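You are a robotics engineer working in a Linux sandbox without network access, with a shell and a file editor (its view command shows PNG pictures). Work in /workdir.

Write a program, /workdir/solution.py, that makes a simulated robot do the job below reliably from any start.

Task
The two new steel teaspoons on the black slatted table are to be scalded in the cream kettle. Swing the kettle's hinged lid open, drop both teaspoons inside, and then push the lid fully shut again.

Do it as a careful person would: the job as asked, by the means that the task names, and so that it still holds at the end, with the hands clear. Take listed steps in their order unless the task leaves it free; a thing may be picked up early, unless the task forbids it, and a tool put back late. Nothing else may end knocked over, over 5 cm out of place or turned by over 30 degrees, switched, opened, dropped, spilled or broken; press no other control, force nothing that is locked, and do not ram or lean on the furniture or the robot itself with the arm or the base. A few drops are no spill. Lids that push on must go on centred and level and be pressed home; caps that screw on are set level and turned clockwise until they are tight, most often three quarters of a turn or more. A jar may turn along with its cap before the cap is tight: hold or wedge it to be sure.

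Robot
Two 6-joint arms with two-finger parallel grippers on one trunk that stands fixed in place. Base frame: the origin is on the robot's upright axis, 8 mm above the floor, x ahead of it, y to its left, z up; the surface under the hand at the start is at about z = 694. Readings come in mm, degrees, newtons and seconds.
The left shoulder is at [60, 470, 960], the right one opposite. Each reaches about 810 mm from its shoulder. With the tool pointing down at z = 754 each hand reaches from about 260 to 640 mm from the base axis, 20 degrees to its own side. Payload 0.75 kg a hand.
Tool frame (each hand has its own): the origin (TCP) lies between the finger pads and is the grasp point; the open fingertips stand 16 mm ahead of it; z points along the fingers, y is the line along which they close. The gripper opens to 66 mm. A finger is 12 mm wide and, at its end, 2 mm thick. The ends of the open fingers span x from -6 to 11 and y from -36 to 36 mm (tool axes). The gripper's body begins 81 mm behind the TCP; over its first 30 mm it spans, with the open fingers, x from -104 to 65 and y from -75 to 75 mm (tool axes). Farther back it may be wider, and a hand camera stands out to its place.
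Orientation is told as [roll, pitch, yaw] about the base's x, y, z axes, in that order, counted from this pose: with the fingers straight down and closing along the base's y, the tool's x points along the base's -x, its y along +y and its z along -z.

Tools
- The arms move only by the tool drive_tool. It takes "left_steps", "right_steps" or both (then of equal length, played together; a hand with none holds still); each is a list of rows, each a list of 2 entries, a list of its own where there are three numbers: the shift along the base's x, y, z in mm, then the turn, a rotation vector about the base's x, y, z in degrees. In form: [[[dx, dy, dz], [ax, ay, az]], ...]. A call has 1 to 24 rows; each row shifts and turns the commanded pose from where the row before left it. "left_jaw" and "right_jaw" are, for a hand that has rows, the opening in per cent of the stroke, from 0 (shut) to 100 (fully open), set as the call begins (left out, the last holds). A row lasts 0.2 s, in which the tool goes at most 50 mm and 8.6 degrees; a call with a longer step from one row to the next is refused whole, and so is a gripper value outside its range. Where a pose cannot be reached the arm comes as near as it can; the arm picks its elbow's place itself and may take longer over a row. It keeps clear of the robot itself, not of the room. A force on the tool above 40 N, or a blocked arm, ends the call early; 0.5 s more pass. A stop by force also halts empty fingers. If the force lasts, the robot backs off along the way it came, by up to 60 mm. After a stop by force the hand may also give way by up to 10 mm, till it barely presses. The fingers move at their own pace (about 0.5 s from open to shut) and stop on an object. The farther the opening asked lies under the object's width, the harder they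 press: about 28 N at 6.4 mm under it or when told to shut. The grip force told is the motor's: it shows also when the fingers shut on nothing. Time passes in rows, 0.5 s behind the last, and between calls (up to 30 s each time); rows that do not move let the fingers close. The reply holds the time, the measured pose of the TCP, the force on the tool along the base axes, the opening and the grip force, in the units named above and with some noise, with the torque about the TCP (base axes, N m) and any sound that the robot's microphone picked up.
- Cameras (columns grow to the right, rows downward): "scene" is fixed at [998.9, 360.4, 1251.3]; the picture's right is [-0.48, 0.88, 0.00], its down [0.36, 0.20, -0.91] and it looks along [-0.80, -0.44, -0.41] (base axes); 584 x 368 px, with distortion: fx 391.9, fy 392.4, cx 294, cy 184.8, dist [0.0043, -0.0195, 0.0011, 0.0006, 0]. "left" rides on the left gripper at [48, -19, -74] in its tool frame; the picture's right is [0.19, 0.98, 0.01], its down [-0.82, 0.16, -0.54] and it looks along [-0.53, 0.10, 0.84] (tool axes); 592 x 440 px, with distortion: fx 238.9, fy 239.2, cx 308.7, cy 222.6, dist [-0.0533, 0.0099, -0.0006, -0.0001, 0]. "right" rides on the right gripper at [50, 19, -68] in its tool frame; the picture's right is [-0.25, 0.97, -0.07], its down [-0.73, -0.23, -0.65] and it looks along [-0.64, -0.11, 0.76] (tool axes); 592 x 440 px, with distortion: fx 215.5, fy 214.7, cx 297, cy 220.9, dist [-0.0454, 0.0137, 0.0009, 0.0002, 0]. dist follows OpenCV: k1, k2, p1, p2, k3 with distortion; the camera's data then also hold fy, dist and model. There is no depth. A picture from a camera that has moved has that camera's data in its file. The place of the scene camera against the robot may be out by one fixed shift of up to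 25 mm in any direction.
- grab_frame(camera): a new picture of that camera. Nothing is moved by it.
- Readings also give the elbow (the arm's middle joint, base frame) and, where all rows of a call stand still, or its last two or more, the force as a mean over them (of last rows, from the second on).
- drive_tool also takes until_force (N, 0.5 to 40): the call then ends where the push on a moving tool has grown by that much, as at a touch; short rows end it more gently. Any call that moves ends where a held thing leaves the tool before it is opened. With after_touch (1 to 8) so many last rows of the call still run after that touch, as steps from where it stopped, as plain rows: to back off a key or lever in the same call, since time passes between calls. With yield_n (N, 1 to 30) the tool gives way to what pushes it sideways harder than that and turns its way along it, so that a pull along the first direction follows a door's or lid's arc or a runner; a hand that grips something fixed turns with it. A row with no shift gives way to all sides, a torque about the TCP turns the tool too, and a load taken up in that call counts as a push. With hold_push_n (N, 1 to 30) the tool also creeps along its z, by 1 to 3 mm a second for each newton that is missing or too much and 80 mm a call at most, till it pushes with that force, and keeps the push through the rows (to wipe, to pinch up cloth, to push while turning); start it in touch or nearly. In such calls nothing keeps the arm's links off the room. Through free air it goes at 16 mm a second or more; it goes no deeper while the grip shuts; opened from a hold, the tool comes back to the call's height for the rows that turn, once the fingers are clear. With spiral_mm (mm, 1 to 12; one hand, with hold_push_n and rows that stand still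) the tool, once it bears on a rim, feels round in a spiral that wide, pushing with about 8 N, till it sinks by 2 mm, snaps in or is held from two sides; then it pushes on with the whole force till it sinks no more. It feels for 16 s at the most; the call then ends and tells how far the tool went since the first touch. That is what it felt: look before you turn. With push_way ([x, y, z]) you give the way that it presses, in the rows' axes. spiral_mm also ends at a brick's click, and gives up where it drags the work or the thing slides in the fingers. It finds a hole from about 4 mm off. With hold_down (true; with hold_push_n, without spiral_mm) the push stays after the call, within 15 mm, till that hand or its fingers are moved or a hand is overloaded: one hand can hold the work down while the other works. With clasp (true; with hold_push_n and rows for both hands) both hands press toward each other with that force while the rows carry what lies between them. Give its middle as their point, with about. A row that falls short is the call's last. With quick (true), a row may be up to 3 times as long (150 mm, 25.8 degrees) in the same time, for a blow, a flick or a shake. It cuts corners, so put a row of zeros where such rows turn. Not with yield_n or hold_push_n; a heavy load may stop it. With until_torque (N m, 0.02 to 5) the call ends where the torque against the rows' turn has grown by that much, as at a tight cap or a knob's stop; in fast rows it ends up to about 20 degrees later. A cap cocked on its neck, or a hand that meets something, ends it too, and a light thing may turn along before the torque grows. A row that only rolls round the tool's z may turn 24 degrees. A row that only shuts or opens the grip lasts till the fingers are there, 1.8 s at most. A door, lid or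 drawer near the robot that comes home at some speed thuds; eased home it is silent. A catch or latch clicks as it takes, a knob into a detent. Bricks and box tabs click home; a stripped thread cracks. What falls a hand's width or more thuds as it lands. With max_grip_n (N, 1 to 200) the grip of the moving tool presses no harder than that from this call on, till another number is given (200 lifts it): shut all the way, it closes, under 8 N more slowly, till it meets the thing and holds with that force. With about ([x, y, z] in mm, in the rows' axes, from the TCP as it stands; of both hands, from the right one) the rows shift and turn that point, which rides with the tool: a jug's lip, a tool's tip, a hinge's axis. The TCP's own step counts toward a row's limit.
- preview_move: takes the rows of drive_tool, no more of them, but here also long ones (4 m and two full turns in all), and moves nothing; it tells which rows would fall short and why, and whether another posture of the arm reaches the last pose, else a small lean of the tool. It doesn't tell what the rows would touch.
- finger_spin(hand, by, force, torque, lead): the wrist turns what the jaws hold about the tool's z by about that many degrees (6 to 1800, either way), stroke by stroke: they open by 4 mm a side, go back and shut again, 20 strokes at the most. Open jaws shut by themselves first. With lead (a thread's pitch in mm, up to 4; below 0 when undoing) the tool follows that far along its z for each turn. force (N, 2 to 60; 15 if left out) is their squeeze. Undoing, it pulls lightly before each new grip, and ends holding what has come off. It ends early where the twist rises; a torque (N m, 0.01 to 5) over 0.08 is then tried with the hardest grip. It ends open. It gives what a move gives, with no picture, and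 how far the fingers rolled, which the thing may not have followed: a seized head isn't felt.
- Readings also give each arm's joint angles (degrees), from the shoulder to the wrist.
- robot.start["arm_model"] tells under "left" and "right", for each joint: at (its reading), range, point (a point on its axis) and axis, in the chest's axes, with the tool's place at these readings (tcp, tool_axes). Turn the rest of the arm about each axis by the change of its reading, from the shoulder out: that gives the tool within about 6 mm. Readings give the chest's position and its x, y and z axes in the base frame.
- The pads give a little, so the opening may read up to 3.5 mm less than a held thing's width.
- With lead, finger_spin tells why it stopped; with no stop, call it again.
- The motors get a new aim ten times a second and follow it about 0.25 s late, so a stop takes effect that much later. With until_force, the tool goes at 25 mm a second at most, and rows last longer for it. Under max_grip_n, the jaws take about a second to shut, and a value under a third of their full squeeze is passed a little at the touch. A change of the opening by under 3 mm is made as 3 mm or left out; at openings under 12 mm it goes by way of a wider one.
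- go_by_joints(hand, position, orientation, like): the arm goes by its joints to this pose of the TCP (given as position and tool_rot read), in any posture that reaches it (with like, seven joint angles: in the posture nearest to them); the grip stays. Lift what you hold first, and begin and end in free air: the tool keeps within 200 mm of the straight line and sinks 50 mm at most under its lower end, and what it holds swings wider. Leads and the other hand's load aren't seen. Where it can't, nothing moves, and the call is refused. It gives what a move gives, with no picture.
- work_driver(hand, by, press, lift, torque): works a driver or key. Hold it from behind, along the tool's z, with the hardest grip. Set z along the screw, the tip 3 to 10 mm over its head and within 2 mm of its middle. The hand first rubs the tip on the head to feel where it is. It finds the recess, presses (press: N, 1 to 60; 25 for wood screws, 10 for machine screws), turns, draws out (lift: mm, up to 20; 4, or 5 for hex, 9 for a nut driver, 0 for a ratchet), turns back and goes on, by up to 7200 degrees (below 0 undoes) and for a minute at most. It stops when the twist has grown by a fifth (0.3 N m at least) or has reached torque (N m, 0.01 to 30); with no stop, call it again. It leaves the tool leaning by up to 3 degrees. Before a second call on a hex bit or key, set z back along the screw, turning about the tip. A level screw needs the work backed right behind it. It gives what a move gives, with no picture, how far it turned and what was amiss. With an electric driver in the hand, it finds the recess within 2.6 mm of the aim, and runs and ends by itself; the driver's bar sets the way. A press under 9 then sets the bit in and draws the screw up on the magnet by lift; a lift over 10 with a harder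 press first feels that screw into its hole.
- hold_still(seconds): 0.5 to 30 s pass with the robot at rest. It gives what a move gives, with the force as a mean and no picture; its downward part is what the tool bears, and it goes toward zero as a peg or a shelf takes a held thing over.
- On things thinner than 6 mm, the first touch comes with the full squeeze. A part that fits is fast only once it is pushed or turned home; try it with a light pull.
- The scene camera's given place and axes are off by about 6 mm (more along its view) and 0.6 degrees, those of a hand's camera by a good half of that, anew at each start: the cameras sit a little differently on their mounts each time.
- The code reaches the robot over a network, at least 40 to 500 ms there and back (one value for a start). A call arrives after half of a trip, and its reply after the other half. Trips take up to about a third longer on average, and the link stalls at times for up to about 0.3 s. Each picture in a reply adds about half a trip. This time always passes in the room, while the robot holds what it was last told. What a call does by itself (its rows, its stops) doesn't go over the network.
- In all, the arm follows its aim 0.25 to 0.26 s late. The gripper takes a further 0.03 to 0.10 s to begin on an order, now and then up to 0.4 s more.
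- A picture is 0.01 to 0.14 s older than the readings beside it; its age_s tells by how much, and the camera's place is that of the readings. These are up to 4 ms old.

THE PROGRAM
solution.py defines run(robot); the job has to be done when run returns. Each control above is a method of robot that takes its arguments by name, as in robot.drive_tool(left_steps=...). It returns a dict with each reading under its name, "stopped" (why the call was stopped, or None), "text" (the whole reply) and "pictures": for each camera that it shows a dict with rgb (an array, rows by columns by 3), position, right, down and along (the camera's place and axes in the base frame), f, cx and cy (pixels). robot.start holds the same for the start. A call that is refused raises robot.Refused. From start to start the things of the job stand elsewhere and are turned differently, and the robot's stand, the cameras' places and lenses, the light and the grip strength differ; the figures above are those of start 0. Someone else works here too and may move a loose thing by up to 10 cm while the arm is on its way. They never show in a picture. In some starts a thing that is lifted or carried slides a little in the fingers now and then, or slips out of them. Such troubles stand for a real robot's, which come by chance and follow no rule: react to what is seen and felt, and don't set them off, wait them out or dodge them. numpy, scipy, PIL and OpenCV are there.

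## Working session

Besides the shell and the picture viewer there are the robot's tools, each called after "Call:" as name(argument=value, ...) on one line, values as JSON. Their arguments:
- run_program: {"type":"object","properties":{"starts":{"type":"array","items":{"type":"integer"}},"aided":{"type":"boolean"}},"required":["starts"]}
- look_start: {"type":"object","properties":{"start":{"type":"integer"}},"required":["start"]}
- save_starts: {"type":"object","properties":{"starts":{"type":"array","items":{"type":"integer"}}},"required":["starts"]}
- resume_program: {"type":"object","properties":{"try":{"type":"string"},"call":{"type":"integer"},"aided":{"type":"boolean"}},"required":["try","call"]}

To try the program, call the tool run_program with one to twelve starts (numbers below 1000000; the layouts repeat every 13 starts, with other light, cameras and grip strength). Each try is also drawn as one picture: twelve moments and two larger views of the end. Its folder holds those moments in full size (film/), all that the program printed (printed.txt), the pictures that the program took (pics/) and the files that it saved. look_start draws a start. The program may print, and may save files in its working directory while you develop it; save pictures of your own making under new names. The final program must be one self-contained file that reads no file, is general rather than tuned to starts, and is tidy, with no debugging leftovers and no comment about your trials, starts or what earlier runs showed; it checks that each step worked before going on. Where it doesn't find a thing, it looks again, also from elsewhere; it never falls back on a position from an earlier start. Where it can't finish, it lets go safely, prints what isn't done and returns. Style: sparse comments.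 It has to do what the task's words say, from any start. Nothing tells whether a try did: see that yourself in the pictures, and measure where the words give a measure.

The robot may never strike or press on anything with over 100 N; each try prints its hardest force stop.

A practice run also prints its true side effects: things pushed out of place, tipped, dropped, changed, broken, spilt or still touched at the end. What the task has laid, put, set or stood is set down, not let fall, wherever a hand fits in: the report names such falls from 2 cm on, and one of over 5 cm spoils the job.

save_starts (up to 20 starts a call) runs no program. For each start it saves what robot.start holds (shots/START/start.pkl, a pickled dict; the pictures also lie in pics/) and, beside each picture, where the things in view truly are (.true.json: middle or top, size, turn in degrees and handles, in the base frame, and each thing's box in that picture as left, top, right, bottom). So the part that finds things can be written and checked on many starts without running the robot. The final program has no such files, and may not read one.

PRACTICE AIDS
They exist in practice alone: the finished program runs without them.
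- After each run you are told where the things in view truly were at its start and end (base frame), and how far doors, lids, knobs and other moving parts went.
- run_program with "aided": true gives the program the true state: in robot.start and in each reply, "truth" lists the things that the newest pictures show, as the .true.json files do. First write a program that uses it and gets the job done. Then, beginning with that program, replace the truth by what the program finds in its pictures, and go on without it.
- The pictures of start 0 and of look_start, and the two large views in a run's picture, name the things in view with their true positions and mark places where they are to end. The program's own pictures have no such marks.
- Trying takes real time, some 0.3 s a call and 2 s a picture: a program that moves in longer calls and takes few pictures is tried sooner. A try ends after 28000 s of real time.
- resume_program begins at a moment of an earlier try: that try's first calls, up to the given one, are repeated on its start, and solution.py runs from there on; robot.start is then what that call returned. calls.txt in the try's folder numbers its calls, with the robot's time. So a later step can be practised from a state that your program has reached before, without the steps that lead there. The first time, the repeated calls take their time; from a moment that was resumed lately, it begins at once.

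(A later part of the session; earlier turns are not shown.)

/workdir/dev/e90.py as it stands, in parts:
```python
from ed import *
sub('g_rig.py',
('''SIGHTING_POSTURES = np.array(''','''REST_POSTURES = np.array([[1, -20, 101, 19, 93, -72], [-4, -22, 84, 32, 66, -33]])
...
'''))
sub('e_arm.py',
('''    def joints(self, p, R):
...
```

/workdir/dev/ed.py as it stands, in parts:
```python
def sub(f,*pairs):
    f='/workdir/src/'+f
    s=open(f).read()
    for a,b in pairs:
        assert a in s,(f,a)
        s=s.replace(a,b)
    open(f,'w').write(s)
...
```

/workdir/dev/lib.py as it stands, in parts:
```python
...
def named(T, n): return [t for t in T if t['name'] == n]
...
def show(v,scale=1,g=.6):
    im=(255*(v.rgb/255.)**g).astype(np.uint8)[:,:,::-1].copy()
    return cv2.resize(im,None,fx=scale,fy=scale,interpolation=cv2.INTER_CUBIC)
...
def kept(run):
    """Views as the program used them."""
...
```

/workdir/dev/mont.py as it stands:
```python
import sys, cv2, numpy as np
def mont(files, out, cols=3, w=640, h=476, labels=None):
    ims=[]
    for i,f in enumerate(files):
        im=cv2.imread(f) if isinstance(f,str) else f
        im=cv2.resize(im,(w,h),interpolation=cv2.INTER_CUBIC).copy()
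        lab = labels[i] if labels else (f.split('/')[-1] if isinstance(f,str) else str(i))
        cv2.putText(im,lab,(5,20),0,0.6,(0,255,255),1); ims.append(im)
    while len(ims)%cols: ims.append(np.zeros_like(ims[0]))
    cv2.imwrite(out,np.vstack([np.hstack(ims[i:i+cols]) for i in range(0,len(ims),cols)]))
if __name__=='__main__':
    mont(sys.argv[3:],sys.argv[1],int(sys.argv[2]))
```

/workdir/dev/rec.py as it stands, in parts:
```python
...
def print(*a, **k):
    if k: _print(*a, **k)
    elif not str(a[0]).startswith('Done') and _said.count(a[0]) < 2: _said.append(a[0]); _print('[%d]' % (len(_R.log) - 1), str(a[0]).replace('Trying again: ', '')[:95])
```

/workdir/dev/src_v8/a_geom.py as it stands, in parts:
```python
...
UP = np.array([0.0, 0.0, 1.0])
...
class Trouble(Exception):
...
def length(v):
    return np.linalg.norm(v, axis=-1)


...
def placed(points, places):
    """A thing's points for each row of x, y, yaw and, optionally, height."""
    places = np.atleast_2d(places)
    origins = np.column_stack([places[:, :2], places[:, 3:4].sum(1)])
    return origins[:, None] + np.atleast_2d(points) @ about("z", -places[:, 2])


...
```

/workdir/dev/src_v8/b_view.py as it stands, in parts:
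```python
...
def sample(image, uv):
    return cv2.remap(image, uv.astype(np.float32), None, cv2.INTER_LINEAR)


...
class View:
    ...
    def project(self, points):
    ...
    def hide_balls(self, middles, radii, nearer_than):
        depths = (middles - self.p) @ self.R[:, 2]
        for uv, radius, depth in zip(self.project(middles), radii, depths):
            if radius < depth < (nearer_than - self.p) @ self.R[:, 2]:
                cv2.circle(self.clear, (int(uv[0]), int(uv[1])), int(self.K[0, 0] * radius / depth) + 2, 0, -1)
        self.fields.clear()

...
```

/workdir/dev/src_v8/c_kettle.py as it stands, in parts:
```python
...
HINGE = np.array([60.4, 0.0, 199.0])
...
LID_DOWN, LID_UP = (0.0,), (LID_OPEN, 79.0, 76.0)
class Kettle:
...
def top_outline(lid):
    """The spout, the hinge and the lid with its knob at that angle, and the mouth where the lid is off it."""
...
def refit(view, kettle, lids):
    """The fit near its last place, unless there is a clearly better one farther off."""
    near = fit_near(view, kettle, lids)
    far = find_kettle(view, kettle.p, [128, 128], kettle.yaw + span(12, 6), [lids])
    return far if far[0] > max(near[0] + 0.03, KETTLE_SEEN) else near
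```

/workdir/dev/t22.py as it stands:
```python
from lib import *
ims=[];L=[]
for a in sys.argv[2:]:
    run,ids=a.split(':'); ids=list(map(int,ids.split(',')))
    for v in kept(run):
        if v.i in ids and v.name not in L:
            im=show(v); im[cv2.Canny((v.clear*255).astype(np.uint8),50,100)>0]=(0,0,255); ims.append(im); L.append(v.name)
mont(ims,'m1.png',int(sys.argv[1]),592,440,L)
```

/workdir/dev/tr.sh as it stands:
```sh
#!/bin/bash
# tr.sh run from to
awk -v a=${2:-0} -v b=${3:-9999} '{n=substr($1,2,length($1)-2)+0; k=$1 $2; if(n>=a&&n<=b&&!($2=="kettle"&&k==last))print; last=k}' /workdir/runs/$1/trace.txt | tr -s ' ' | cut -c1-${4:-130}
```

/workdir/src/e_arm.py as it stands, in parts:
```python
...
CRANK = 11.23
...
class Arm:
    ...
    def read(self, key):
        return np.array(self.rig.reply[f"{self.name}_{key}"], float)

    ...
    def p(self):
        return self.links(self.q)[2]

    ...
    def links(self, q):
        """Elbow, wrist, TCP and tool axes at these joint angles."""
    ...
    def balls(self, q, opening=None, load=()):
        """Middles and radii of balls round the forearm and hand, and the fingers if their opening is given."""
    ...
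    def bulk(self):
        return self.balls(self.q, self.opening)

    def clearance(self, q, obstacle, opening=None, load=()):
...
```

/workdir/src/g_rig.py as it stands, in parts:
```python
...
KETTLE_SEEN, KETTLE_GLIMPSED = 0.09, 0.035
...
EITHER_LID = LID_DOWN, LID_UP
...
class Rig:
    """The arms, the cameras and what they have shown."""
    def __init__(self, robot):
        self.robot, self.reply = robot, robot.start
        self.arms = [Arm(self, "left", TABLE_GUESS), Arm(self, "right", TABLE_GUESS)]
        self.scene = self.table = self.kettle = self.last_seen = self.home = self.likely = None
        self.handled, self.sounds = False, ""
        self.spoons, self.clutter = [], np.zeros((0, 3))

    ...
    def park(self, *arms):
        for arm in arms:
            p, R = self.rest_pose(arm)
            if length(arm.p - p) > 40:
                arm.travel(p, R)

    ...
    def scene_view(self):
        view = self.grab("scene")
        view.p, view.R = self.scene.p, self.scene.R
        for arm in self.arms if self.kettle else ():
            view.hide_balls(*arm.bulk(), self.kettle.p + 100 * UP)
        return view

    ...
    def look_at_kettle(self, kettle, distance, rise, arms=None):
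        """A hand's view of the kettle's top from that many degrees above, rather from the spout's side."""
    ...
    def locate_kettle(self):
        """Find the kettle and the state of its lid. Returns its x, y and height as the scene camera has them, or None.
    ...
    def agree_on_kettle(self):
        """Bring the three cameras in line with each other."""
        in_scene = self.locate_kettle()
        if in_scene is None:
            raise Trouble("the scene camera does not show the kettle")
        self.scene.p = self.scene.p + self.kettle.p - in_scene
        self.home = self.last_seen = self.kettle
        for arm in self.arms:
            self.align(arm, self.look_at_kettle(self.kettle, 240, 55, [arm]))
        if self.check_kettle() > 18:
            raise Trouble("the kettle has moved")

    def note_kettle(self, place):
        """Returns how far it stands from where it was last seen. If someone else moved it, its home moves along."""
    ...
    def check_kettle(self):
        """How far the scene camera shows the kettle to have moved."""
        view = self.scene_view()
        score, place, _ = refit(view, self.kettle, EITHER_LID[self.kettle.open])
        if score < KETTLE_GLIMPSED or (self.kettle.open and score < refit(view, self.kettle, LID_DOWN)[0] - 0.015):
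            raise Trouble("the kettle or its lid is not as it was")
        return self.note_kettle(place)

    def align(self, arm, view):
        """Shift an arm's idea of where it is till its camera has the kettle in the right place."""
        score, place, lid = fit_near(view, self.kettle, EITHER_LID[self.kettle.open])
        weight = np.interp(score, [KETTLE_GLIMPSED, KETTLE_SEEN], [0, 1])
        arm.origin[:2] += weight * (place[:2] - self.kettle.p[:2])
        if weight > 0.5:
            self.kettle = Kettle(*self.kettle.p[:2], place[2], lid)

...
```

```bash
cd /workdir/dev && python ver.py '041_*' | cut -c1-260; ./tr.sh 041_start28 168 200 200; python t22.py 2 041_start28:177,188
```

```text
041_start1005 tilt 1 F 30 in 2 last outside 165 of 229 143:thud 143:drop(5.5) 166:thud 166:drop(6.0) 195:click
041_start1030 tilt 3 F 26 in 2 last outside 141 of 182 121:thud 121:drop(6.1) 142:thud 142:drop(6.1) 170:click
041_start1032 tilt 3 F 33 in 2 last outside 156 of 196 117:thud 117:drop(6.3) 157:thud 157:drop(5.7) 184:click
041_start1036 tilt 3 F 26 in 2 last outside 154 of 200 132:thud 132:drop(5.9) 155:thud 155:drop(5.9) 183:click
041_start1042 tilt 3 F 30 in 2 last outside 180 of 243 159:thud 159:drop(5.8) 181:thud 181:drop(6.0) 212:click
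041_start1058 tilt 1 F 27 in 2 last outside 180 of 220 117:thud 117:drop(5.9) 181:thud 181:drop(6.3) 208:click
041_start1071 tilt 3 F 28 in 2 last outside 139 of 179 116:thud 116:drop(6.1) 140:thud 140:drop(6.1) 167:click
041_start1540 tilt 1 F 28 in 2 last outside 143 of 186 117:thud 117:drop(6.1) 144:thud 144:drop(6.5) 171:click
041_start18 tilt 1 F 29 in 2 last outside 140 of 185 119:thud 119:drop(6.2) 141:thud 141:drop(6.5) 172:click
041_start202 tilt 1 F 29 in 2 last outside 144 of 187 122:thud 122:drop(6.2) 145:thud 145:drop(6.2) 173:click
041_start28 tilt 2 F 37 in 1 last outside 166 of 263 142:thud 142:drop(6.5) 167:thud 167:drop(6.3) 231:click
041_start56 tilt 2 F 31 in 2 last outside 166 of 229 141:thud 141:drop(5.9) 167:thud 167:drop(6.2) 197:click
[168] > shut_lid 
[171] kettle scene (0.22 [ 445.8 -189.6 -25.2 -1.2] 79.00) err [4.1 6.1] -1.5 true lid 81.8
[173] learn right [ 1.8 0. -0.2 -2.6 -1.6 2.3] [-0.3 -0.2 0. ] [ -1.1 1.2 704.5] res [ 0. -0.4 -0.1] -2.2
[173] kettle right (0.20 [ 438.8 -189.6 -22.8 1.5] 0.00) err [-2.9 6.1] 1.0 true lid 81.8
[173] > reach_knob right [-90. -40. 0.]
[177] kettle scene (0.08 [ 444.7 -191.3 -24.2 0.2] 82.00) err [3. 4.4] -0.5 true lid 81.8
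[177] > stand_back 
[180] > shut_lid 
[181] kettle scene (0.21 [ 445. -190.7 -25.2 -0.5] 79.00) err [3.3 5. ] -1.5 true lid 81.8
[184] learn right [ 1.8 0.1 -0.2 -2.5 -1.6 2.3] [-0.3 -0.2 0. ] [ -1.1 1.2 704.2] res [ 0. -0.4 -0. ] -2.3
[184] kettle right (0.19 [ 438.5 -189.7 -22.8 2.5] 0.00) err [-3.2 6. ] 1.0 true lid 81.8
[184] > reach_knob right [-90. -40. 0.]
[188] kettle scene (0.10 [ 444.6 -190.8 -25.2 0.2] 82.00) err [2.9 4.8] -1.5 true lid 81.8
[188] > stand_back 
[191] > shut_lid 
[192] kettle scene (0.21 [ 445. -190.7 -25.2 -0.5] 79.00) err [3.3 5. ] -1.5 true lid 81.8
[195] learn right [ 1.7 0.1 -0.2 -2.5 -1.7 2.2] [-0.3 -0.1 0. ] [ -1.1 1.2 703.8] res [ 0.1 -0.6 -0.1] -3.1
[195] kettle right (0.19 [ 438.5 -189.7 -22.5 2. ] 0.00) err [-3.2 6. ] 1.2 true lid 81.8
[195] > reach_knob right [-90. -40. 0.]
[199] kettle scene (0.10 [ 444. -190.7 -26.5 0.8] 79.00) err [2.3 5. ] -2.8 true lid 81.8
[199] > stand_back 
```

View /workdir/dev/m1.png

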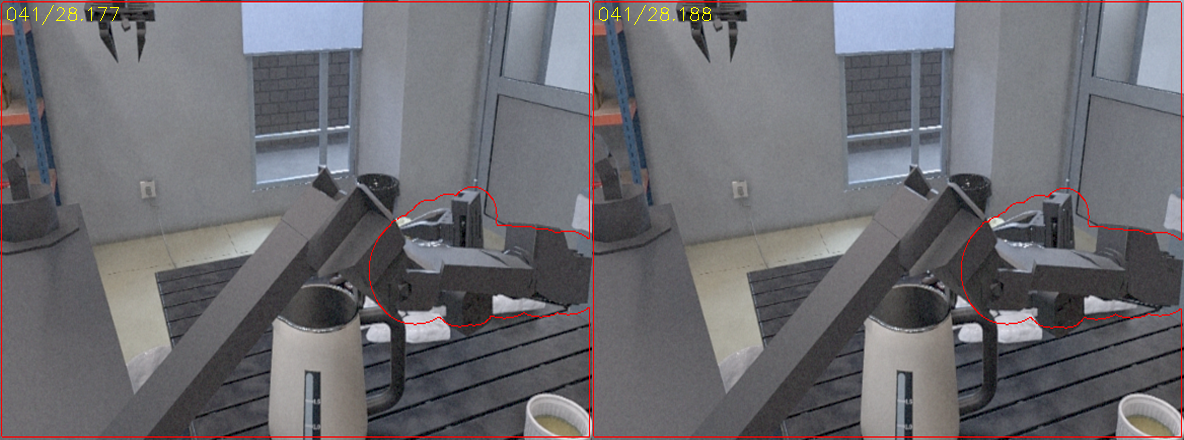

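```bash
cd /workdir/dev && ./tr.sh 041_start28 199 235 160 | cut -c1-150 | grep -v drive | head -30; cat > e91.py <<'E'
from ed import *
sub('e_arm.py',
('''        return self.balls(self.q, self.opening)
''','''        """Middles and radii of balls round the whole arm as it stands."""
        middles, radii = self.balls(self.q, self.opening)
        corner, elbow = self.links(self.q - np.outer([CRANK, 0], np.eye(6)[1]))[0]
        upper = np.linspace(self.shoulder - self.origin, corner, 9)
        return np.vstack([upper, elbow, middles]), np.r_[[30] * 9, 40, radii]
'''))
E
python e91.py; cat rec.py; sed -n 60,80p lib.py
```

```text
[199] kettle scene (0.10 [ 444. -190.7 -26.5 0.8] 79.00) err [2.3 5. ] -2.8 true lid 81.8
[199] > stand_back 
[202] > shut_lid 
[203] kettle scene (0.21 [ 445.2 -190.2 -25.2 -0.8] 79.00) err [3.5 5.5] -1.5 true lid 81.8
[206] learn right [ 1.8 0.1 -0.2 -2.5 -1.7 2.2] [-0.3 -0.1 0. ] [ -1.1 1.2 703.8] res [-0.1 -0. -0. ] -0.0
[206] kettle right (0.17 [ 439. -189.7 -22.5 1.8] 0.00) err [-2.7 6. ] 1.2 true lid 81.8
[206] > reach_knob right [-90. -40. 0.]
[210] kettle scene (0.10 [ 444.5 -190.9 -25.2 0.2] 82.00) err [2.8 4.7] -1.5 true lid 81.8
[211] learn right [ 1.7 0. -0.2 -2.5 -1.7 2.2] [-0.3 -0.1 0. ] [ -1.1 1.2 704. ] res [0. 0.5 0.1] -0.3
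[211] kettle right (0.15 [ 449. -194.2 -21.2 1.5] 76.00) err [7.3 1.5] 2.5 true lid 81.8
[211] align right [ 3.4 -2. 704. ]
[212] settle right off [-0.1 0.1 1.6] F [20.5 0.3 -4.1] w 45.1
[213] kettle scene (0.22 [ 445.3 -192.2 -22.5 0.2] 82.00) err [3.6 3.5] 1.2 true lid 81.8
[214] learn right [ 1.7 0.1 -0.3 -2.5 -1.6 2.2] [-0.3 -0.1 0. ] [ 3.4 -2. 703.9] res [ 0. -0.1 -0.4] 2.3
[214] kettle right (0.15 [ 447. -193.7 -20. 0.8] 76.00) err [5.3 2. ] 3.7 true lid 81.8
[214] align right [ 5.2 -3.5 703.9]
[215] settle right off [ 0.4 -0.2 0.9] F [21.5 1. -1.2] w 45.1
[216] pinch 21.8
[216] > swing right [-90. -40. 0.] 76.00 4
[231] press right True F [ 1.4 2.4 22.8] strained -27 tip [ 435.7 -185.3 209.2]


_run = run
class _Rec:
    def __init__(s, r):
        s._r = r; s.start = r.start; s.Refused = r.Refused; s.log = [('start', {}, r.start)]
    def __getattr__(s, n):
        f = getattr(s._r, n)
        def g(**kw):
            o = f(**kw); s.log.append((n, kw, o))
            return o
        return g
def run(robot):
    import pickle
    global _R
    _R = _Rec(robot)
    try: _run(_R)
    finally: pickle.dump(_R.log, open('log.pkl', 'wb'))

_print = print; _said = []
def print(*a, **k):
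    if k: _print(*a, **k)
    elif not str(a[0]).startswith('Done') and _said.count(a[0]) < 2: _said.append(a[0]); _print('[%d]' % (len(_R.log) - 1), str(a[0]).replace('Trying again: ', '')[:95])
        if log[i][0]!='grab_frame': continue
        if len(clear)*8<220000: i=max(j for j in range(i+1) if log[j][1].get('camera')=='scene')
        cam=log[i][1]['camera']; v=View(log[i][2]['pictures'][cam]); v.p,v.R=p,R
        v.clear=np.unpackbits(clear)[:v.log.size].reshape(v.log.shape).astype(np.float32)
        v.kind,v.i,v.cam,v.args,v.truth,v.name=kind,i,cam,a,log[i][2].get('truth') or [],f"{run.replace('_start','/')}.{i}"
        v.st=next(o for n,kw,o in log[i::-1] if 'left_position' in o)
        t=named(v.truth,'kettle lid'); v.k=None
        if t:
            yaw=bearing(np.array(t[0]['axis']))-90; c=np.array(t[0]['pivot'])-HINGE[0]*heading(yaw); v.k=np.array([c[0],c[1],yaw,0]); v.lid=t[0]['now']
        out.append(v)
    return out
def cropat(v,P,mark=None,f=1.15):
    im=show(v,2)
    if mark is not None: dots(im,v,mark,2)
    u=np.clip(v.project(P),0,v.log.shape[::-1])*2; m=(u.min(0)+u.max(0))/2; w=int(max(np.ptp(u,axis=0).max()*f,100)); return cv2.getRectSubPix(im,(min(w,1200),)*2,tuple(m))
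```

```bash
cd /workdir/dev && cat > t85.py <<'E'
from lib import *
from multiprocessing import Pool
class Rb: pass
def one(run):
    cv2.setNumThreads(1)
    log=pickle.load(open(f'/workdir/runs/{run}/log.pkl','rb'))
    rb=Rb(); rb.start=log[0][2]; rig=Rig(rb); out=[]; done=set()
    z=named(log[0][2]['truth'],'kettle lid')[0]['pivot'][2]-HINGE[2]
    for a in rig.arms: a.origin=z*UP
    for v in kept(run):
        if v.cam!='scene' or v.kind!='kettle' or v.k is None or v.i in done or len(v.args)<5: continue
        done.add(v.i); rig.reply=v.st
        K=Kettle(*v.args[0][:2],np.mean(v.args[2]),82 if v.lid>60 else 0)
        r=[]
        old=v.clear.copy()
        for new in (0,1):
            if new:
                for a in rig.arms: v.hide_balls(*a.bulk(),K.p+100*UP)
                pts=placed(np.vstack(top_outline(82)),v.k)
                if (sample(old,v.project(pts))==sample(v.clear,v.project(pts))).all(): r+=r; break
            r+=[refit(v,K,LID_UP)[0],refit(v,K,LID_DOWN)[0]]
        out.append((v.name,v.lid,np.array(r)))
        if v.name in('041/28.177',):
            im=show(v); cv2.drawContours(im,cv2.findContours((v.clear>0).astype(np.uint8),cv2.RETR_LIST,cv2.CHAIN_APPROX_NONE)[0],-1,(0,0,255)); cv2.imwrite('m2.png',im)
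    return out
runs=[os.path.basename(d) for g in sys.argv[1:] for d in sorted(glob.glob('/workdir/runs/'+g))]
with Pool(4) as p: R=sum(p.map(one,runs),[])
np.set_printoptions(precision=3)
print(len(R))
for n,l,r in R:
    if abs(r[0]-r[2])>0.004 or (l>60 and r[2]-r[3]<0.01) or max(r[2:])<0.06: print(n,l,r,'margin old %.3f new %.3f'%(r[0]-r[1],r[2]-r[3]))
E
nproc; time python t85.py '041_*'
```

```text
2
Still running in the background as job /tmp/bash_jobs.1000/848b487cdfb4 (pid 15379).
```

View /workdir/dev/m2.png

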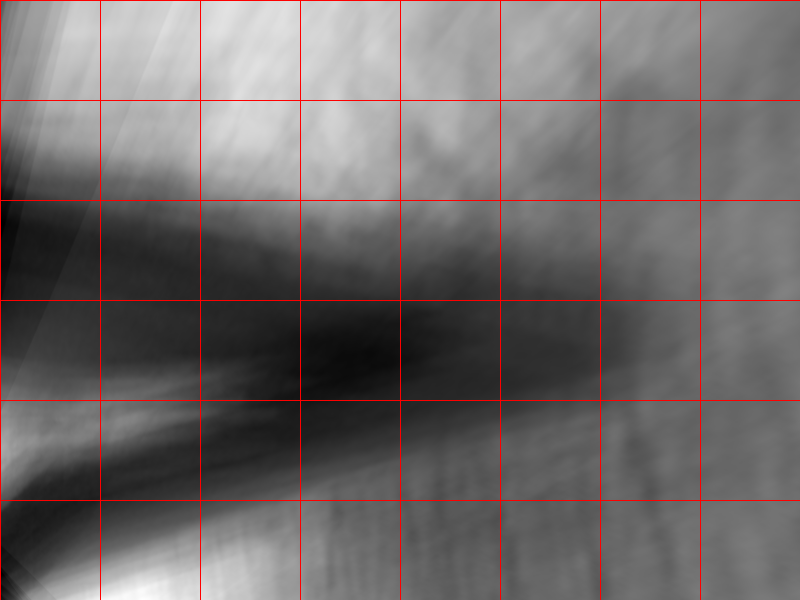

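```bash
ps aux | grep t85 | head; uptime
```

```text
agent    15544  0.0  0.0   4320  2700 ?        S    10:10   0:00 grep t85
 10:10:27 up 10:05,  0 users,  load average: 6.74, 6.93, 5.80
```

```bash
pkill -f "t85.py 041_"; sleep 2; ps aux | grep t85 | head -5; cd /workdir/dev && python - <<'E'
s=open('t85.py').read()
s=s.replace("with Pool(4) as p: R=sum(p.map(one,runs),[])","R=sum(map(one,runs),[])").replace("        out.append((v.name","        v.fields.clear(); out.append((v.name")
open('t85.py','w').write(s)
E
free -m; time timeout 500 python t85.py '041_start28' '041_start56' '041_start1042' '041_start1071'
```

```text
agent    15628  0.0  0.0   4320  2676 ?        S    10:16   0:00 grep t85
               total        used        free      shared  buff/cache   available
Mem:            3984         403        3618          13         173        3581
Swap:              0           0           0
52
041/28.51 -0.0 [0.143 0.191 0.151 0.19 ] margin old -0.048 new -0.039
041/28.177 81.8 [0.081 0.115 0.102 0.088] margin old -0.034 new 0.014
041/28.199 81.8 [0.096 0.118 0.101 0.083] margin old -0.021 new 0.018
041/28.213 81.8 [0.218 0.161 0.194 0.154] margin old 0.057 new 0.040
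041/56.86 -0.0 [0.092 0.087 0.084 0.083] margin old 0.005 new 0.001
041/1042.37 -0.0 [0.124 0.18  0.128 0.18 ] margin old -0.056 new -0.051
041/1042.227 -0.0 [0.158 0.138 0.163 0.138] margin old 0.020 new 0.025
041/1071.60 -0.0 [0.152 0.158 0.148 0.153] margin old -0.005 new -0.005
041/1071.151 81.7 [0.213 0.122 0.207 0.121] margin old 0.091 new 0.085
041/1071.154 81.7 [0.207 0.13  0.197 0.126] margin old 0.077 new 0.071
real	2m39.986s
user	2m37.648s
sys	0m2.336s
```

View /workdir/dev/m2.png

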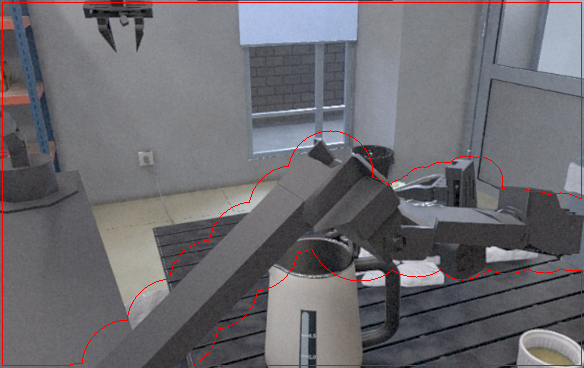

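```bash
cd /workdir/dev && cat > e92.py <<'E'
from ed import *
sub('g_rig.py',
('''        self.handled, self.sounds = False, ""
''','''        self.handled, self.false_alarms, self.sounds = False, 0, ""
'''),
('''            self.align(arm, self.look_at_kettle(self.kettle, 240, 55, [arm]))
''','''            self.align(arm, self.look_at_kettle(self.kettle, 240, 55, [arm]))
            self.park(arm)
'''),
('''        in_scene = self.locate_kettle()
        if in_scene is None or length((in_scene - self.kettle.p)[:2]) > 30:
            raise Trouble("the kettle has moved")
        self.note_kettle(in_scene)
        return self.kettle.open
''','''        was_open, in_scene = self.kettle.open, self.locate_kettle()
        if in_scene is None or length((in_scene - self.kettle.p)[:2]) > 30:
            raise Trouble("the kettle has moved")
        if self.note_kettle(in_scene) > 18 or self.kettle.open != was_open:
            self.false_alarms = 0
        return self.kettle.open
'''),
('''        """How far the scene camera shows the kettle to have moved."""
        view = self.scene_view()
        score, place, _ = refit(view, self.kettle, EITHER_LID[self.kettle.open])
        if score < KETTLE_GLIMPSED or (self.kettle.open and score < refit(view, self.kettle, LID_DOWN)[0] - 0.015):
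            raise Trouble("the kettle or its lid is not as it was")
        return self.note_kettle(place)
''','''        """How far the scene camera shows the kettle to have moved.

        An arm may spoil its view, so it is overruled once closer looks have twice found nothing amiss.
        """
        view = self.scene_view()
        score, place, _ = refit(view, self.kettle, EITHER_LID[self.kettle.open])
        fell_shut = self.kettle.open and score < refit(view, self.kettle, LID_DOWN)[0] - 0.015
        if score > KETTLE_GLIMPSED and not fell_shut:
            return self.note_kettle(place)
        self.false_alarms += 1
        if self.false_alarms <= 2:
            raise Trouble("the kettle or its lid is not as it was")
        return 0.0
'''))
E
python e92.py; ./mk.sh dev/dbg.py; python style.py
```

```text
unused ['run']
```

Call:
save_starts(starts=[2000,2001,2002,2003,2004,2005,2006,2007,2008,2009,2010,2011,2012,2013,2014,2015,2016,2017,2018,2019])

```text
shots/2000: start.pkl, pics/000_scene.true.json, pics/000_right.true.json, pics/000_left.true.json
shots/2001: start.pkl, pics/000_scene.true.json, pics/000_right.true.json, pics/000_left.true.json
shots/2002: start.pkl, pics/000_scene.true.json, pics/000_right.true.json, pics/000_left.true.json
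shots/2003: start.pkl, pics/000_scene.true.json, pics/000_right.true.json, pics/000_left.true.json
shots/2004: start.pkl, pics/000_scene.true.json, pics/000_right.true.json, pics/000_left.true.json
shots/2005: start.pkl, pics/000_scene.true.json, pics/000_right.true.json, pics/000_left.true.json
shots/2006: start.pkl, pics/000_scene.true.json, pics/000_right.true.json, pics/000_left.true.json
shots/2007: start.pkl, pics/000_scene.true.json, pics/000_right.true.json, pics/000_left.true.json
shots/2008: start.pkl, pics/000_scene.true.json, pics/000_right.true.json, pics/000_left.true.json
shots/2009: start.pkl, pics/000_scene.true.json, pics/000_right.true.json, pics/000_left.true.json
shots/2010: start.pkl, pics/000_scene.true.json, pics/000_right.true.json, pics/000_left.true.json
shots/2011: start.pkl, pics/000_scene.true.json, pics/000_right.true.json, pics/000_left.true.json
shots/2012: start.pkl, pics/000_scene.true.json, pics/000_right.true.json, pics/000_left.true.json
shots/2013: start.pkl, pics/000_scene.true.json, pics/000_right.true.json, pics/000_left.true.json
shots/2014: start.pkl, pics/000_scene.true.json, pics/000_right.true.json, pics/000_left.true.json
shots/2015: start.pkl, pics/000_scene.true.json, pics/000_right.true.json, pics/000_left.true.json
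shots/2016: start.pkl, pics/000_scene.true.json, pics/000_right.true.json, pics/000_left.true.json
shots/2017: start.pkl, pics/000_scene.true.json, pics/000_right.true.json, pics/000_left.true.json
shots/2018: start.pkl, pics/000_scene.true.json, pics/000_right.true.json, pics/000_left.true.json
shots/2019: start.pkl, pics/000_scene.true.json, pics/000_right.true.json, pics/000_left.true.json
```

Call:
run_program(starts=[28,2000,2001,2002,2003,2004,2005,2006,2007,2008,2009,2010], aided=true)

```text
start 28: the program ran to its end; ended at 714 s after 277 calls; force stops 0; side effects: none; picture: runs/043_start28/film.png
truly, at the start (base frame, mm): kettle lid middle [501.0, -285.0, 902.0], turned to -0.0 degrees (shut 0.0, open 82.0); teaspoon middle [417.0, -25.0, 711.0], turned 49.0 degrees; kettle middle [509.0, -258.0, 802.0], turned 75.0 degrees; teaspoon middle [414.0, 162.0, 711.0], turned -50.0 degrees
truly, at the end (base frame, mm): kettle lid middle [543.0, -323.0, 902.0], turned to -0.0 degrees (shut 0.0, open 82.0); kettle middle [551.0, -296.0, 802.0], turned 74.0 degrees; teaspoon middle [562.0, -333.0, 725.0], turned -114.0 degrees
truly, parts that move: kettle lid turns from 0 (shut) to 82 (open) degrees: -0 at the start, -0 to 82 on the way, -0 at the end; kettle switch turns from 0 (shut) to 14 (open) degrees: -0 at the start, -0 to -0 on the way, 0 at the end
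[50] the kettle has moved
[163] stopped in row 5 (left hand): the held thing left the tool

start 2000: the program ran to its end; ended at 607 s after 249 calls; force stops 0; side effects: none; picture: runs/043_start2000/film.png
truly, at the start (base frame, mm): kettle lid middle [418.0, -246.0, 901.0], turned to -0.0 degrees (shut 0.0, open 82.0); teaspoon middle [388.0, 4.0, 709.0], turned 156.0 degrees; kettle middle [390.0, -247.0, 800.0], turned -176.0 degrees; teaspoon middle [508.0, 23.0, 709.0], turned -98.0 degrees; kettle switch middle [360.0, -152.0, 724.0], turned to -0.0 degrees (shut 0.0, open 14.0)
truly, at the end (base frame, mm): kettle lid middle [414.0, -247.0, 901.0], turned to -0.0 degrees (shut 0.0, open 82.0); kettle middle [386.0, -247.0, 800.0], turned -178.0 degrees; paper cup middle [464.0, -686.0, 758.0], turned -74.0 degrees
truly, parts that move: kettle lid turns from 0 (shut) to 82 (open) degrees: -0 at the start, -0 to 82 on the way, -0 at the end; kettle switch turns from 0 (shut) to 14 (open) degrees: -0 at the start, -0 to -0 on the way, 0 at the end
[133] stopped in row 4 (left hand): the held thing left the tool

start 2001: the program ran to its end; ended at 451 s after 189 calls; force stops 0; side effects: none; picture: runs/043_start2001/film.png
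truly, at the start (base frame, mm): kettle lid middle [409.0, -189.0, 895.0], turned to -0.0 degrees (shut 0.0, open 82.0); teaspoon middle [392.0, 54.0, 703.0], turned -32.0 degrees; kettle middle [409.0, -217.0, 794.0], turned -89.0 degrees; teaspoon middle [353.0, 177.0, 703.0], turned 26.0 degrees; kettle switch middle [313.0, -242.0, 718.0], turned to -0.0 degrees (shut 0.0, open 14.0)
truly, at the end (base frame, mm): kettle lid middle [410.0, -181.0, 895.0], turned to -0.0 degrees (shut 0.0, open 82.0); teaspoon middle [432.0, -187.0, 772.0], turned 147.0 degrees; kettle middle [410.0, -209.0, 794.0], turned -90.0 degrees; paper cup middle [375.0, -591.0, 752.0], turned -105.0 degrees
truly, parts that move: kettle lid turns from 0 (shut) to 82 (open) degrees: -0 at the start, -0 to 82 on the way, -0 at the end; kettle switch turns from 0 (shut) to 14 (open) degrees: -0 at the start, -0 to -0 on the way, 0 at the end

start 2002: the program ran to its end; ended at 645 s after 227 calls; force stops 0; side effects: none; picture: runs/043_start2002/film.png
truly, at the start (base frame, mm): kettle lid middle [456.0, -113.0, 900.0], turned to -0.0 degrees (shut 0.0, open 82.0); teaspoon middle [457.0, 121.0, 708.0], turned 3.0 degrees; kettle middle [441.0, -90.0, 799.0], turned 123.0 degrees; teaspoon middle [329.0, 269.0, 708.0], turned 35.0 degrees; paper cup middle [473.0, -597.0, 757.0], turned -87.0 degrees
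truly, at the end (base frame, mm): kettle lid middle [447.0, -117.0, 900.0], turned to -0.0 degrees (shut 0.0, open 82.0); kettle middle [435.0, -92.0, 799.0], turned 116.0 degrees; paper cup middle [473.0, -597.0, 757.0], turned -87.0 degrees
truly, parts that move: kettle lid turns from 0 (shut) to 82 (open) degrees: -0 at the start, -0 to 82 on the way, -0 at the end; kettle switch turns from 0 (shut) to 14 (open) degrees: -0 at the start, -0 to -0 on the way, 0 at the end

start 2003: the program ran to its end; ended at 763 s after 311 calls; force stops 0; side effects: none; picture: runs/043_start2003/film.png
truly, at the start (base frame, mm): kettle lid middle [367.0, -168.0, 896.0], turned to -0.0 degrees (shut 0.0, open 82.0); teaspoon middle [359.0, 71.0, 704.0], turned -68.0 degrees; kettle middle [391.0, -154.0, 795.0], turned 32.0 degrees; teaspoon middle [365.0, 280.0, 704.0], turned -1.0 degrees
truly, at the end (base frame, mm): kettle lid middle [365.0, -165.0, 896.0], turned to -0.0 degrees (shut 0.0, open 82.0); kettle middle [388.0, -151.0, 795.0], turned 32.0 degrees; paper cup middle [494.0, -580.0, 753.0], turned -51.0 degrees
truly, parts that move: kettle lid turns from 0 (shut) to 82 (open) degrees: -0 at the start, -0 to 82 on the way, -0 at the end; kettle switch turns from 0 (shut) to 14 (open) degrees: -0 at the start, -0 to -0 on the way, 0 at the end
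[113] the lid did not stay open
[206] stopped in row 8 (left hand): the held thing left the tool
[225] stopped in row 8 (left hand): the held thing left the tool

start 2004: the program ran to its end; ended at 553 s after 230 calls; force stops 0; side effects: none; picture: runs/043_start2004/film.png
truly, at the start (base frame, mm): kettle lid middle [501.0, -285.0, 900.0], turned to -0.0 degrees (shut 0.0, open 82.0); teaspoon middle [417.0, -25.0, 708.0], turned 49.0 degrees; kettle middle [509.0, -258.0, 799.0], turned 75.0 degrees; teaspoon middle [414.0, 162.0, 708.0], turned -50.0 degrees
truly, at the end (base frame, mm): kettle lid middle [499.0, -293.0, 900.0], turned to -0.0 degrees (shut 0.0, open 82.0); teaspoon middle [499.0, -293.0, 723.0], turned 94.0 degrees; kettle middle [507.0, -266.0, 799.0], turned 74.0 degrees; teaspoon middle [516.0, -306.0, 722.0], turned 65.0 degrees; paper cup middle [408.0, -734.0, 757.0], turned -71.0 degrees
truly, parts that move: kettle lid turns from 0 (shut) to 82 (open) degrees: -0 at the start, -0 to 82 on the way, -0 at the end; kettle switch turns from 0 (shut) to 14 (open) degrees: -0 at the start, -0 to -0 on the way, 0 at the end

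start 2005: the program ran to its end; ended at 401 s after 167 calls; force stops 0; side effects: none; picture: runs/043_start2005/film.png
truly, at the start (base frame, mm): kettle lid middle [485.0, -35.0, 895.0], turned to -0.0 degrees (shut 0.0, open 82.0); teaspoon middle [382.0, 188.0, 703.0], turned -56.0 degrees; kettle middle [478.0, -62.0, 794.0], turned -104.0 degrees; teaspoon middle [306.0, 234.0, 703.0], turned -86.0 degrees; kettle switch middle [378.0, -62.0, 718.0], turned to -0.0 degrees (shut 0.0, open 14.0)
truly, at the end (base frame, mm): kettle lid middle [486.0, -33.0, 895.0], turned to -0.0 degrees (shut 0.0, open 82.0); kettle middle [479.0, -60.0, 794.0], turned -104.0 degrees
truly, parts that move: kettle lid turns from 0 (shut) to 82 (open) degrees: -0 at the start, -0 to 82 on the way, -0 at the end; kettle switch turns from 0 (shut) to 14 (open) degrees: -0 at the start, -0 to -0 on the way, 0 at the end

start 2006: the program ran to its end; ended at 686 s after 257 calls; force stops 0; side effects: none; picture: runs/043_start2006/film.png
truly, at the start (base frame, mm): kettle lid middle [496.0, -257.0, 897.0], turned to -0.0 degrees (shut 0.0, open 82.0); teaspoon middle [365.0, 91.0, 705.0], turned -18.0 degrees; kettle middle [493.0, -229.0, 796.0], turned 97.0 degrees; teaspoon middle [452.0, 241.0, 705.0], turned 119.0 degrees
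truly, at the end (base frame, mm): kettle lid middle [491.0, -317.0, 897.0], turned to -0.0 degrees (shut 0.0, open 82.0); teaspoon middle [489.0, -324.0, 719.0], turned 72.0 degrees; kettle middle [488.0, -289.0, 796.0], turned 97.0 degrees; paper cup middle [391.0, -663.0, 754.0], turned -108.0 degrees
truly, parts that move: kettle lid turns from 0 (shut) to 82 (open) degrees: -0 at the start, -0 to 82 on the way, -0 at the end; kettle switch turns from 0 (shut) to 14 (open) degrees: -0 at the start, -0 to -0 on the way, 0 at the end
[56] the kettle has moved
[147] stopped in row 7 (left hand): the held thing left the tool

start 2007: the program ran to its end; ended at 518 s after 198 calls; force stops 0; side effects: none; picture: runs/043_start2007/film.png
truly, at the start (base frame, mm): kettle lid middle [488.0, -12.0, 906.0], turned to -0.0 degrees (shut 0.0, open 82.0); teaspoon middle [318.0, 114.0, 714.0], turned -79.0 degrees; kettle middle [488.0, -40.0, 805.0], turned -90.0 degrees; teaspoon middle [382.0, 246.0, 714.0], turned -74.0 degrees; kettle switch middle [391.0, -64.0, 729.0], turned to -0.0 degrees (shut 0.0, open 14.0)
truly, at the end (base frame, mm): kettle lid middle [422.0, -21.0, 906.0], turned to -0.0 degrees (shut 0.0, open 82.0); teaspoon middle [423.0, -45.0, 784.0], turned 65.0 degrees; kettle middle [419.0, -49.0, 805.0], turned -94.0 degrees; paper cup middle [488.0, -570.0, 764.0], turned -87.0 degrees
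truly, parts that move: kettle lid turns from 0 (shut) to 82 (open) degrees: -0 at the start, -0 to 82 on the way, -0 at the end; kettle switch turns from 0 (shut) to 14 (open) degrees: -0 at the start, -0 to -0 on the way, 0 at the end
[49] the kettle has moved

start 2008: the program ran to its end; ended at 501 s after 183 calls; force stops 0; side effects: none; picture: runs/043_start2008/film.png
truly, at the start (base frame, mm): kettle lid middle [437.0, -203.0, 900.0], turned to -0.0 degrees (shut 0.0, open 82.0); teaspoon middle [435.0, -49.0, 708.0], turned -26.0 degrees; kettle middle [465.0, -210.0, 799.0], turned -14.0 degrees; teaspoon middle [437.0, 118.0, 708.0], turned -42.0 degrees
truly, at the end (base frame, mm): kettle lid middle [445.0, -200.0, 900.0], turned to -0.0 degrees (shut 0.0, open 82.0); kettle middle [471.0, -209.0, 799.0], turned -19.0 degrees; teaspoon middle [427.0, -201.0, 723.0], turned -74.0 degrees; paper cup middle [446.0, -738.0, 758.0], turned -118.0 degrees
truly, parts that move: kettle lid turns from 0 (shut) to 82 (open) degrees: -0 at the start, -0 to 81.9 on the way, -0 at the end; kettle switch turns from 0 (shut) to 14 (open) degrees: -0 at the start, -0 to -0 on the way, 0 at the end

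start 2009: the program ran to its end; ended at 670 s after 239 calls; force stops 0; side effects: none; picture: runs/043_start2009/film.png
truly, at the start (base frame, mm): kettle lid middle [401.0, -64.0, 908.0], turned to -0.0 degrees (shut 0.0, open 82.0); teaspoon middle [297.0, 100.0, 716.0], turned -11.0 degrees; kettle middle [375.0, -54.0, 807.0], turned 160.0 degrees; teaspoon middle [419.0, 200.0, 716.0], turned -106.0 degrees; kettle switch middle [385.0, 45.0, 731.0], turned to -0.0 degrees (shut 0.0, open 14.0)
truly, at the end (base frame, mm): kettle lid middle [460.0, -51.0, 908.0], turned to -0.0 degrees (shut 0.0, open 82.0); kettle middle [434.0, -42.0, 807.0], turned 162.0 degrees; paper cup middle [379.0, -671.0, 765.0], turned -67.0 degrees
truly, parts that move: kettle lid turns from 0 (shut) to 82 (open) degrees: -0 at the start, -0 to 82 on the way, -0 at the end; kettle switch turns from 0 (shut) to 14 (open) degrees: -0 at the start, -0 to -0 on the way, 0 at the end
[53] the kettle has moved

start 2010: the program ran to its end; ended at 716 s after 275 calls; force stops 0; side effects: none; picture: runs/043_start2010/film.png
truly, at the start (base frame, mm): kettle lid middle [544.0, -94.0, 908.0], turned to -0.0 degrees (shut 0.0, open 82.0); teaspoon middle [391.0, 63.0, 716.0], turned -35.0 degrees; kettle middle [530.0, -118.0, 807.0], turned -118.0 degrees; teaspoon middle [431.0, 274.0, 716.0], turned 73.0 degrees; paper cup middle [490.0, -550.0, 765.0], turned -88.0 degrees; kettle switch middle [434.0, -94.0, 731.0], turned to -0.0 degrees (shut 0.0, open 14.0)
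truly, at the end (base frame, mm): kettle lid middle [542.0, -93.0, 908.0], turned to -0.0 degrees (shut 0.0, open 82.0); kettle middle [529.0, -118.0, 807.0], turned -115.0 degrees; paper cup middle [490.0, -550.0, 765.0], turned -88.0 degrees
truly, parts that move: kettle lid turns from 0 (shut) to 82 (open) degrees: -0 at the start, -0 to 82 on the way, -0 at the end; kettle switch turns from 0 (shut) to 14 (open) degrees: -0 at the start, -0 to -0 on the way, 0 at the end
[138] stopped in row 4 (left hand): the held thing left the tool
```

```bash
cd /workdir/dev && python ver.py '043_*' | cut -c1-230; python t80.py '041_*' '043_*' | tail -25; ./tr.sh 043_start2003 92 116 170
```

```text
043_start2000 tilt 2 F 36 in 2 last outside 188 of 250 133:thud 160:thud 160:drop(6.2) 189:thud 189:drop(5.7) 216:click
043_start2001 tilt 5 F 29 in 2 last outside 146 of 190 122:thud 122:drop(5.9) 147:thud 147:drop(6.2) 178:click
043_start2002 tilt 1 F 25 in 2 last outside 165 of 228 139:thud 139:drop(6.3) 166:thud 166:drop(6.3) 197:click
043_start2003 tilt 3 F 31 in 2 last outside 251 of 312 187:thud 187:drop(5.9) 252:thud 252:drop(6.2) 281:click
043_start2004 tilt 1 F 29 in 2 last outside 163 of 231 142:thud 142:drop(6.4) 164:thud 164:drop(6.4) 195:click
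043_start2005 tilt 1 F 24 in 2 last outside 129 of 168 107:thud 107:drop(6.0) 130:thud 130:drop(6.0) 156:click
043_start2006 tilt 1 F 33 in 2 last outside 195 of 258 174:thud 174:drop(5.8) 196:thud 196:drop(6.1) 225:click
043_start2007 tilt 3 F 31 in 2 last outside 157 of 199 135:thud 135:drop(6.1) 158:thud 158:drop(6.3) 187:click
043_start2008 tilt 1 F 27 in 2 last outside 135 of 184 113:thud 113:drop(6.1) 136:thud 136:drop(6.3) 166:click
043_start2009 tilt 3 F 25 in 2 last outside 176 of 240 154:thud 154:drop(6.0) 177:thud 177:drop(6.2) 205:click
043_start2010 tilt 1 F 32 in 2 last outside 187 of 276 138:thud 188:thud 188:drop(6.4) 242:click
043_start28 tilt 2 F 31 in 2 last outside 211 of 278 146:thud 146:drop(6.3) 188:lay(6.0) 212:thud 212:drop(6.5) 246:click
58 picks 24 tries; flipped at grip 2 flipped later 0

041/1032 #2 w6.0 t1 c2r11 z115 f60 t5
041/1042 #1 w6.2 t4 c2r4 z172 f70 t18
041/1058 #2 w6.1 t0 c1r6 z52 f1 t0 | #3 w6.3 t1 c1r6 z52 f5 t0
043/2000 #1 w2.2 t76 c3r4 z380 f302 t2
043/2003 #2 w6.2 t0 c1r8 z64 f9 t0 | #3 w6.2 t0 c1r8 z65 f7 t0
043/2006 #1 w6.4 t0 c1r7 z55 f12 t5
043/2010 #1 w2.2 t87 c7r4 z261 f25 t176
043/28 #2 w6.5 t3 c1r5 z40 f6 t18[96] unlatch F [ -0.9 9.8 -14. ]
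[97] > swing left [ 75. -50. 0.] 5 18.00
[99] drive left off [ 3.7 -3.3 8.6] dq [-0.1 -0.7 0.3 -0.1 -1.9 0.4] lid [25.1] [1]
[101] > swing left [ 75. -50. 0.] 18.00 83.00
[103] drive left off [-4.4 -1.3 5.8] dq [-0.7 -0.7 0.5 -0.8 -1.4 0.5] lid [50.5] [0]
[104] drive left off [-3. 1.3 2.8] dq [-0.4 -0.8 1.2 -1.2 -0.4 0.5] lid [72.5] [1]
[105] drive left off [-0.2 0.7 2.2] dq [-0.1 -0.7 1. -0.5 -0.4 1.5] lid [82.0] [3]
[110] kettle scene (0.12 [ 352.8 -150.5 -87. -1. ] 0.00) err [-0.2 -3.7] -117.7 true lid 2.9
[113] learn left [ 0.2 0.3 -0.2 -0.6 -1.3 -0.4] [ 0.3 -0.1 -0. ] [ 5.5 0. 695. ] res [-0.1 -0.1 -0.2] -0.1
[113] kettle left (0.25 [ 350.8 -147.8 32.2 1.2] 0.00) err [-2.2 -1. ] 1.6 true lid 2.9
[113] > stand_back 
[114] > open_lid 
[115] kettle scene (0.12 [ 352.9 -150.5 -87. -1. ] 0.00) err [-0.2 -3.7] -117.7 true lid 2.9
```

```bash
cd /workdir/dev && cat t80.py; cat > t86.py <<'E'
from lib import *
for d in [d for g in sys.argv[1:] for d in sorted(glob.glob('/workdir/runs/'+g))]:
    if not os.path.exists(d+'/log.pkl'): continue
    log=pickle.load(open(d+'/log.pkl','rb'))
    for i,(n,kw,o) in enumerate(log):
        for h in('left','right'):
            if kw.get(h+'_jaw',9)==0 and o[h+'_position'][2]<760 and 0.7<o[h+'_gripper_width']<4.5:
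                s=[]
                for j in range(i,min(i+16,len(log))):
                    n2,k2,o2=log[j]
                    if h+'_steps' in k2:
                        s.append('%.1f/%.0f'%(o2[h+'_gripper_width'],o2[h+'_finger_force'])+('!' if o2['stopped'] else ''))
                        if o2['stopped'] or o2[h+'_gripper_width']>15: break
                print(os.path.basename(d),i,h,kw.get('max_grip_n'),' '.join(s))
E
timeout 550 python t86.py '03[3-9]_*' '04*'
```

```text
from lib import *
rows=[]
for d in sorted(sum((glob.glob('/workdir/runs/'+g) for g in sys.argv[1:]),[])):
    log=pickle.load(open(d+'/log.pkl','rb')); held=None; n=0; W={'left':66,'right':66}
    for i,(nm,kw,o) in enumerate(log):
        if 'left_position' not in o or not o.get('truth'): continue
        for h in('left','right'):
            w=o[h+'_gripper_width']; P=np.array(o[h+'_position']); S=named(o['truth'],'teaspoon')
            if h+'_steps' in kw:
                if kw.get(h+'_jaw')==0 and 0.7<w<12 and P[2]<800 and S:
                    s=min(S,key=lambda t:length(P-t['centre'])); n+=1; R=tool_R(o[h+'_tool_rot'])
                    held=dict(run=os.path.basename(d).replace('_start','/'),n=n,i=i,h=h,w=w,tilt=s['tilt'],z0=P[2],t0=o['time_s'],others=[t['centre'] for t in S if t is not s],end=None,ff=o[h+'_finger_force'],ws=[w],rel=((np.array(s['centre'])-P)@R)); rows.append(held)
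                elif held and held['h']==h and not held['end']:
                    if kw.get(h+'_jaw',0)>20: held['end']='ok'
                    elif w<0.7:
                        S=[t for t in S if not any(length(np.array(t['centre'])-c)<3 for c in held['others'])]
                        s=min(S,key=lambda t:length((P-t['centre'])[:2])) if S else None
                        held.update(end='slip',calls=i-held['i'],row=(o['stopped'] or '')[15:17],dz=P[2]-held['z0'],fly=length((P-s['centre'])[:2]) if s else -1,t1=s['tilt'] if s else -1)
                    else: held['ws'].append(w)
pickle.dump(rows,open('t80.pkl','wb'))
print(len(rows),'picks',len({r['run'] for r in rows}),'tries; flipped at grip',sum(r['w']<3 for r in rows),'flipped later',sum(r['w']>3 and min(r['ws'])<3 for r in rows))
last=None
for r in rows:
    if r['end']=='slip':
        print(('\n'+r['run']) if r['run']!=last else ' |',f"#{r['n']} w{r['w']:.1f} t{r['tilt']} c{r['calls']}r{r['row'].strip()} z{r['dz']:.0f} f{r['fly']:.0f} t{r['t1']}",end=''); last=r['run']
033_start87 185 right 200 1.8/33 1.8/33 1.8/33 1.8/33 1.8/33 1.8/33 46.0/0
033_start89 137 left 200 1.6/33 1.6/33 1.6/33 1.6/33 1.6/33 1.6/33 1.6/33 1.6/33 46.0/0
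035_start115 203 right 200 1.9/28 1.9/28 1.9/28 1.9/28 1.9/27 1.9/28 45.6/0
036_start102 155 left 200 1.6/32 1.6/33 1.6/33 1.6/32 1.6/33 1.6/33 1.6/32 1.6/33 46.4/0
036_start126 139 right 200 1.8/33 1.8/33 1.4/34 0.0/26!
036_start128 131 left 200 1.7/33 0.0/26!
037_start138 57 left 12 2.2/12 0.0/17!
037_start138 87 left 200 1.9/22 1.9/22 1.9/22 1.9/22 0.0/21 0.0/21 0.0/21 0.0/22 0.0/21 0.0/22 0.0/21 0.0/22 0.0/21 0.0/22 0.0/21 0.0/22
038_start133 65 left 12 2.3/12 2.3/13 2.3/12 2.3/12 2.3/13 2.3/12 2.3/13 28.4/0
038_start133 81 left 6 2.3/13 2.3/14 2.3/14 2.3/14 2.3/14 2.3/14 2.3/13 28.1/0
038_start133 99 left 200 2.0/24 2.0/24 2.0/24 2.0/24 2.0/24 2.0/24 2.0/24 2.0/24 28.1/0
038_start133 116 left 12 2.3/13 2.3/13 2.3/12 2.3/13 2.3/12 2.3/13 2.3/13 28.1/0
038_start133 201 left 200 2.0/24 2.0/24 2.0/24 2.0/24 2.0/25 2.0/24 2.0/24 2.0/24 28.1/0
038_start133 219 left 12 2.3/12 2.3/13 2.3/12 2.3/12 2.3/13 2.3/13 2.3/13 28.1/0
038_start133 239 left 6 2.6/7 2.6/7 2.6/7 2.6/8 2.6/7 2.6/8 2.6/7 28.4/0
038_start135 64 left 12 2.2/14 2.1/14 2.1/15 2.1/15 2.1/14 2.1/14 2.1/15 2.2/15 28.1/0
038_start135 81 left 6 2.5/8 2.5/8 2.5/8 2.5/8 2.5/8 2.5/8 2.6/8 27.6/0
038_start135 196 left 200 1.8/33 1.8/32 1.8/33 1.8/33 1.8/33 1.8/33 1.8/33 27.8/0
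038_start137 104 left 200 1.8/33 1.8/33 1.8/33 1.8/33 1.8/33 1.8/33 1.8/33 1.8/32 27.8/0
038_start137 124 left 12 2.2/14 2.2/14 2.2/15 2.2/15 2.2/14 2.2/15 2.2/14 2.2/15 2.2/14 2.2/14 28.2/0
038_start137 145 left 6 2.4/8 2.5/7 2.5/7 2.5/6 2.5/7 2.5/7 2.6/7 27.5/0
038_start137 209 left 200 1.9/33 1.9/33 1.9/33 1.9/33 1.9/33 1.9/33 1.9/33 27.9/0
038_start137 225 left 12 2.2/14 2.2/14 2.2/14 2.2/14 2.2/14 2.2/14 2.2/14 28.2/0
038_start137 241 left 6 2.4/8 2.4/8 2.4/8 2.4/8 2.4/8 2.4/8 2.4/8 28.4/0
038_start142 46 left 200 1.9/23 1.9/23 1.9/23 1.9/23 1.9/23 1.9/23 1.9/22 28.1/0
038_start142 81 left 200 2.9/1 0.0/18!
038_start142 98 left 12 2.2/13 2.2/12 2.2/12 2.2/12 2.2/12 2.2/12 2.2/12 28.2/0
038_start142 117 left 6 2.2/14 2.2/13 2.2/13 2.2/13 2.2/13 2.2/13 2.2/13 2.2/13 28.2/0
038_start142 152 left 12 2.2/12 2.2/12 2.2/12 2.2/12 2.2/12 2.2/12 2.2/12 2.2/12 28.2/0
038_start142 206 left 12 2.2/12 0.0/18!
043_start2000 130 left 10 2.2/12 2.2/12 1.9/10 0.0/26!
043_start2010 131 left 10 2.2/14 2.2/14 2.2/14 2.2/14 2.2/14 2.2/14 0.0/4!
```

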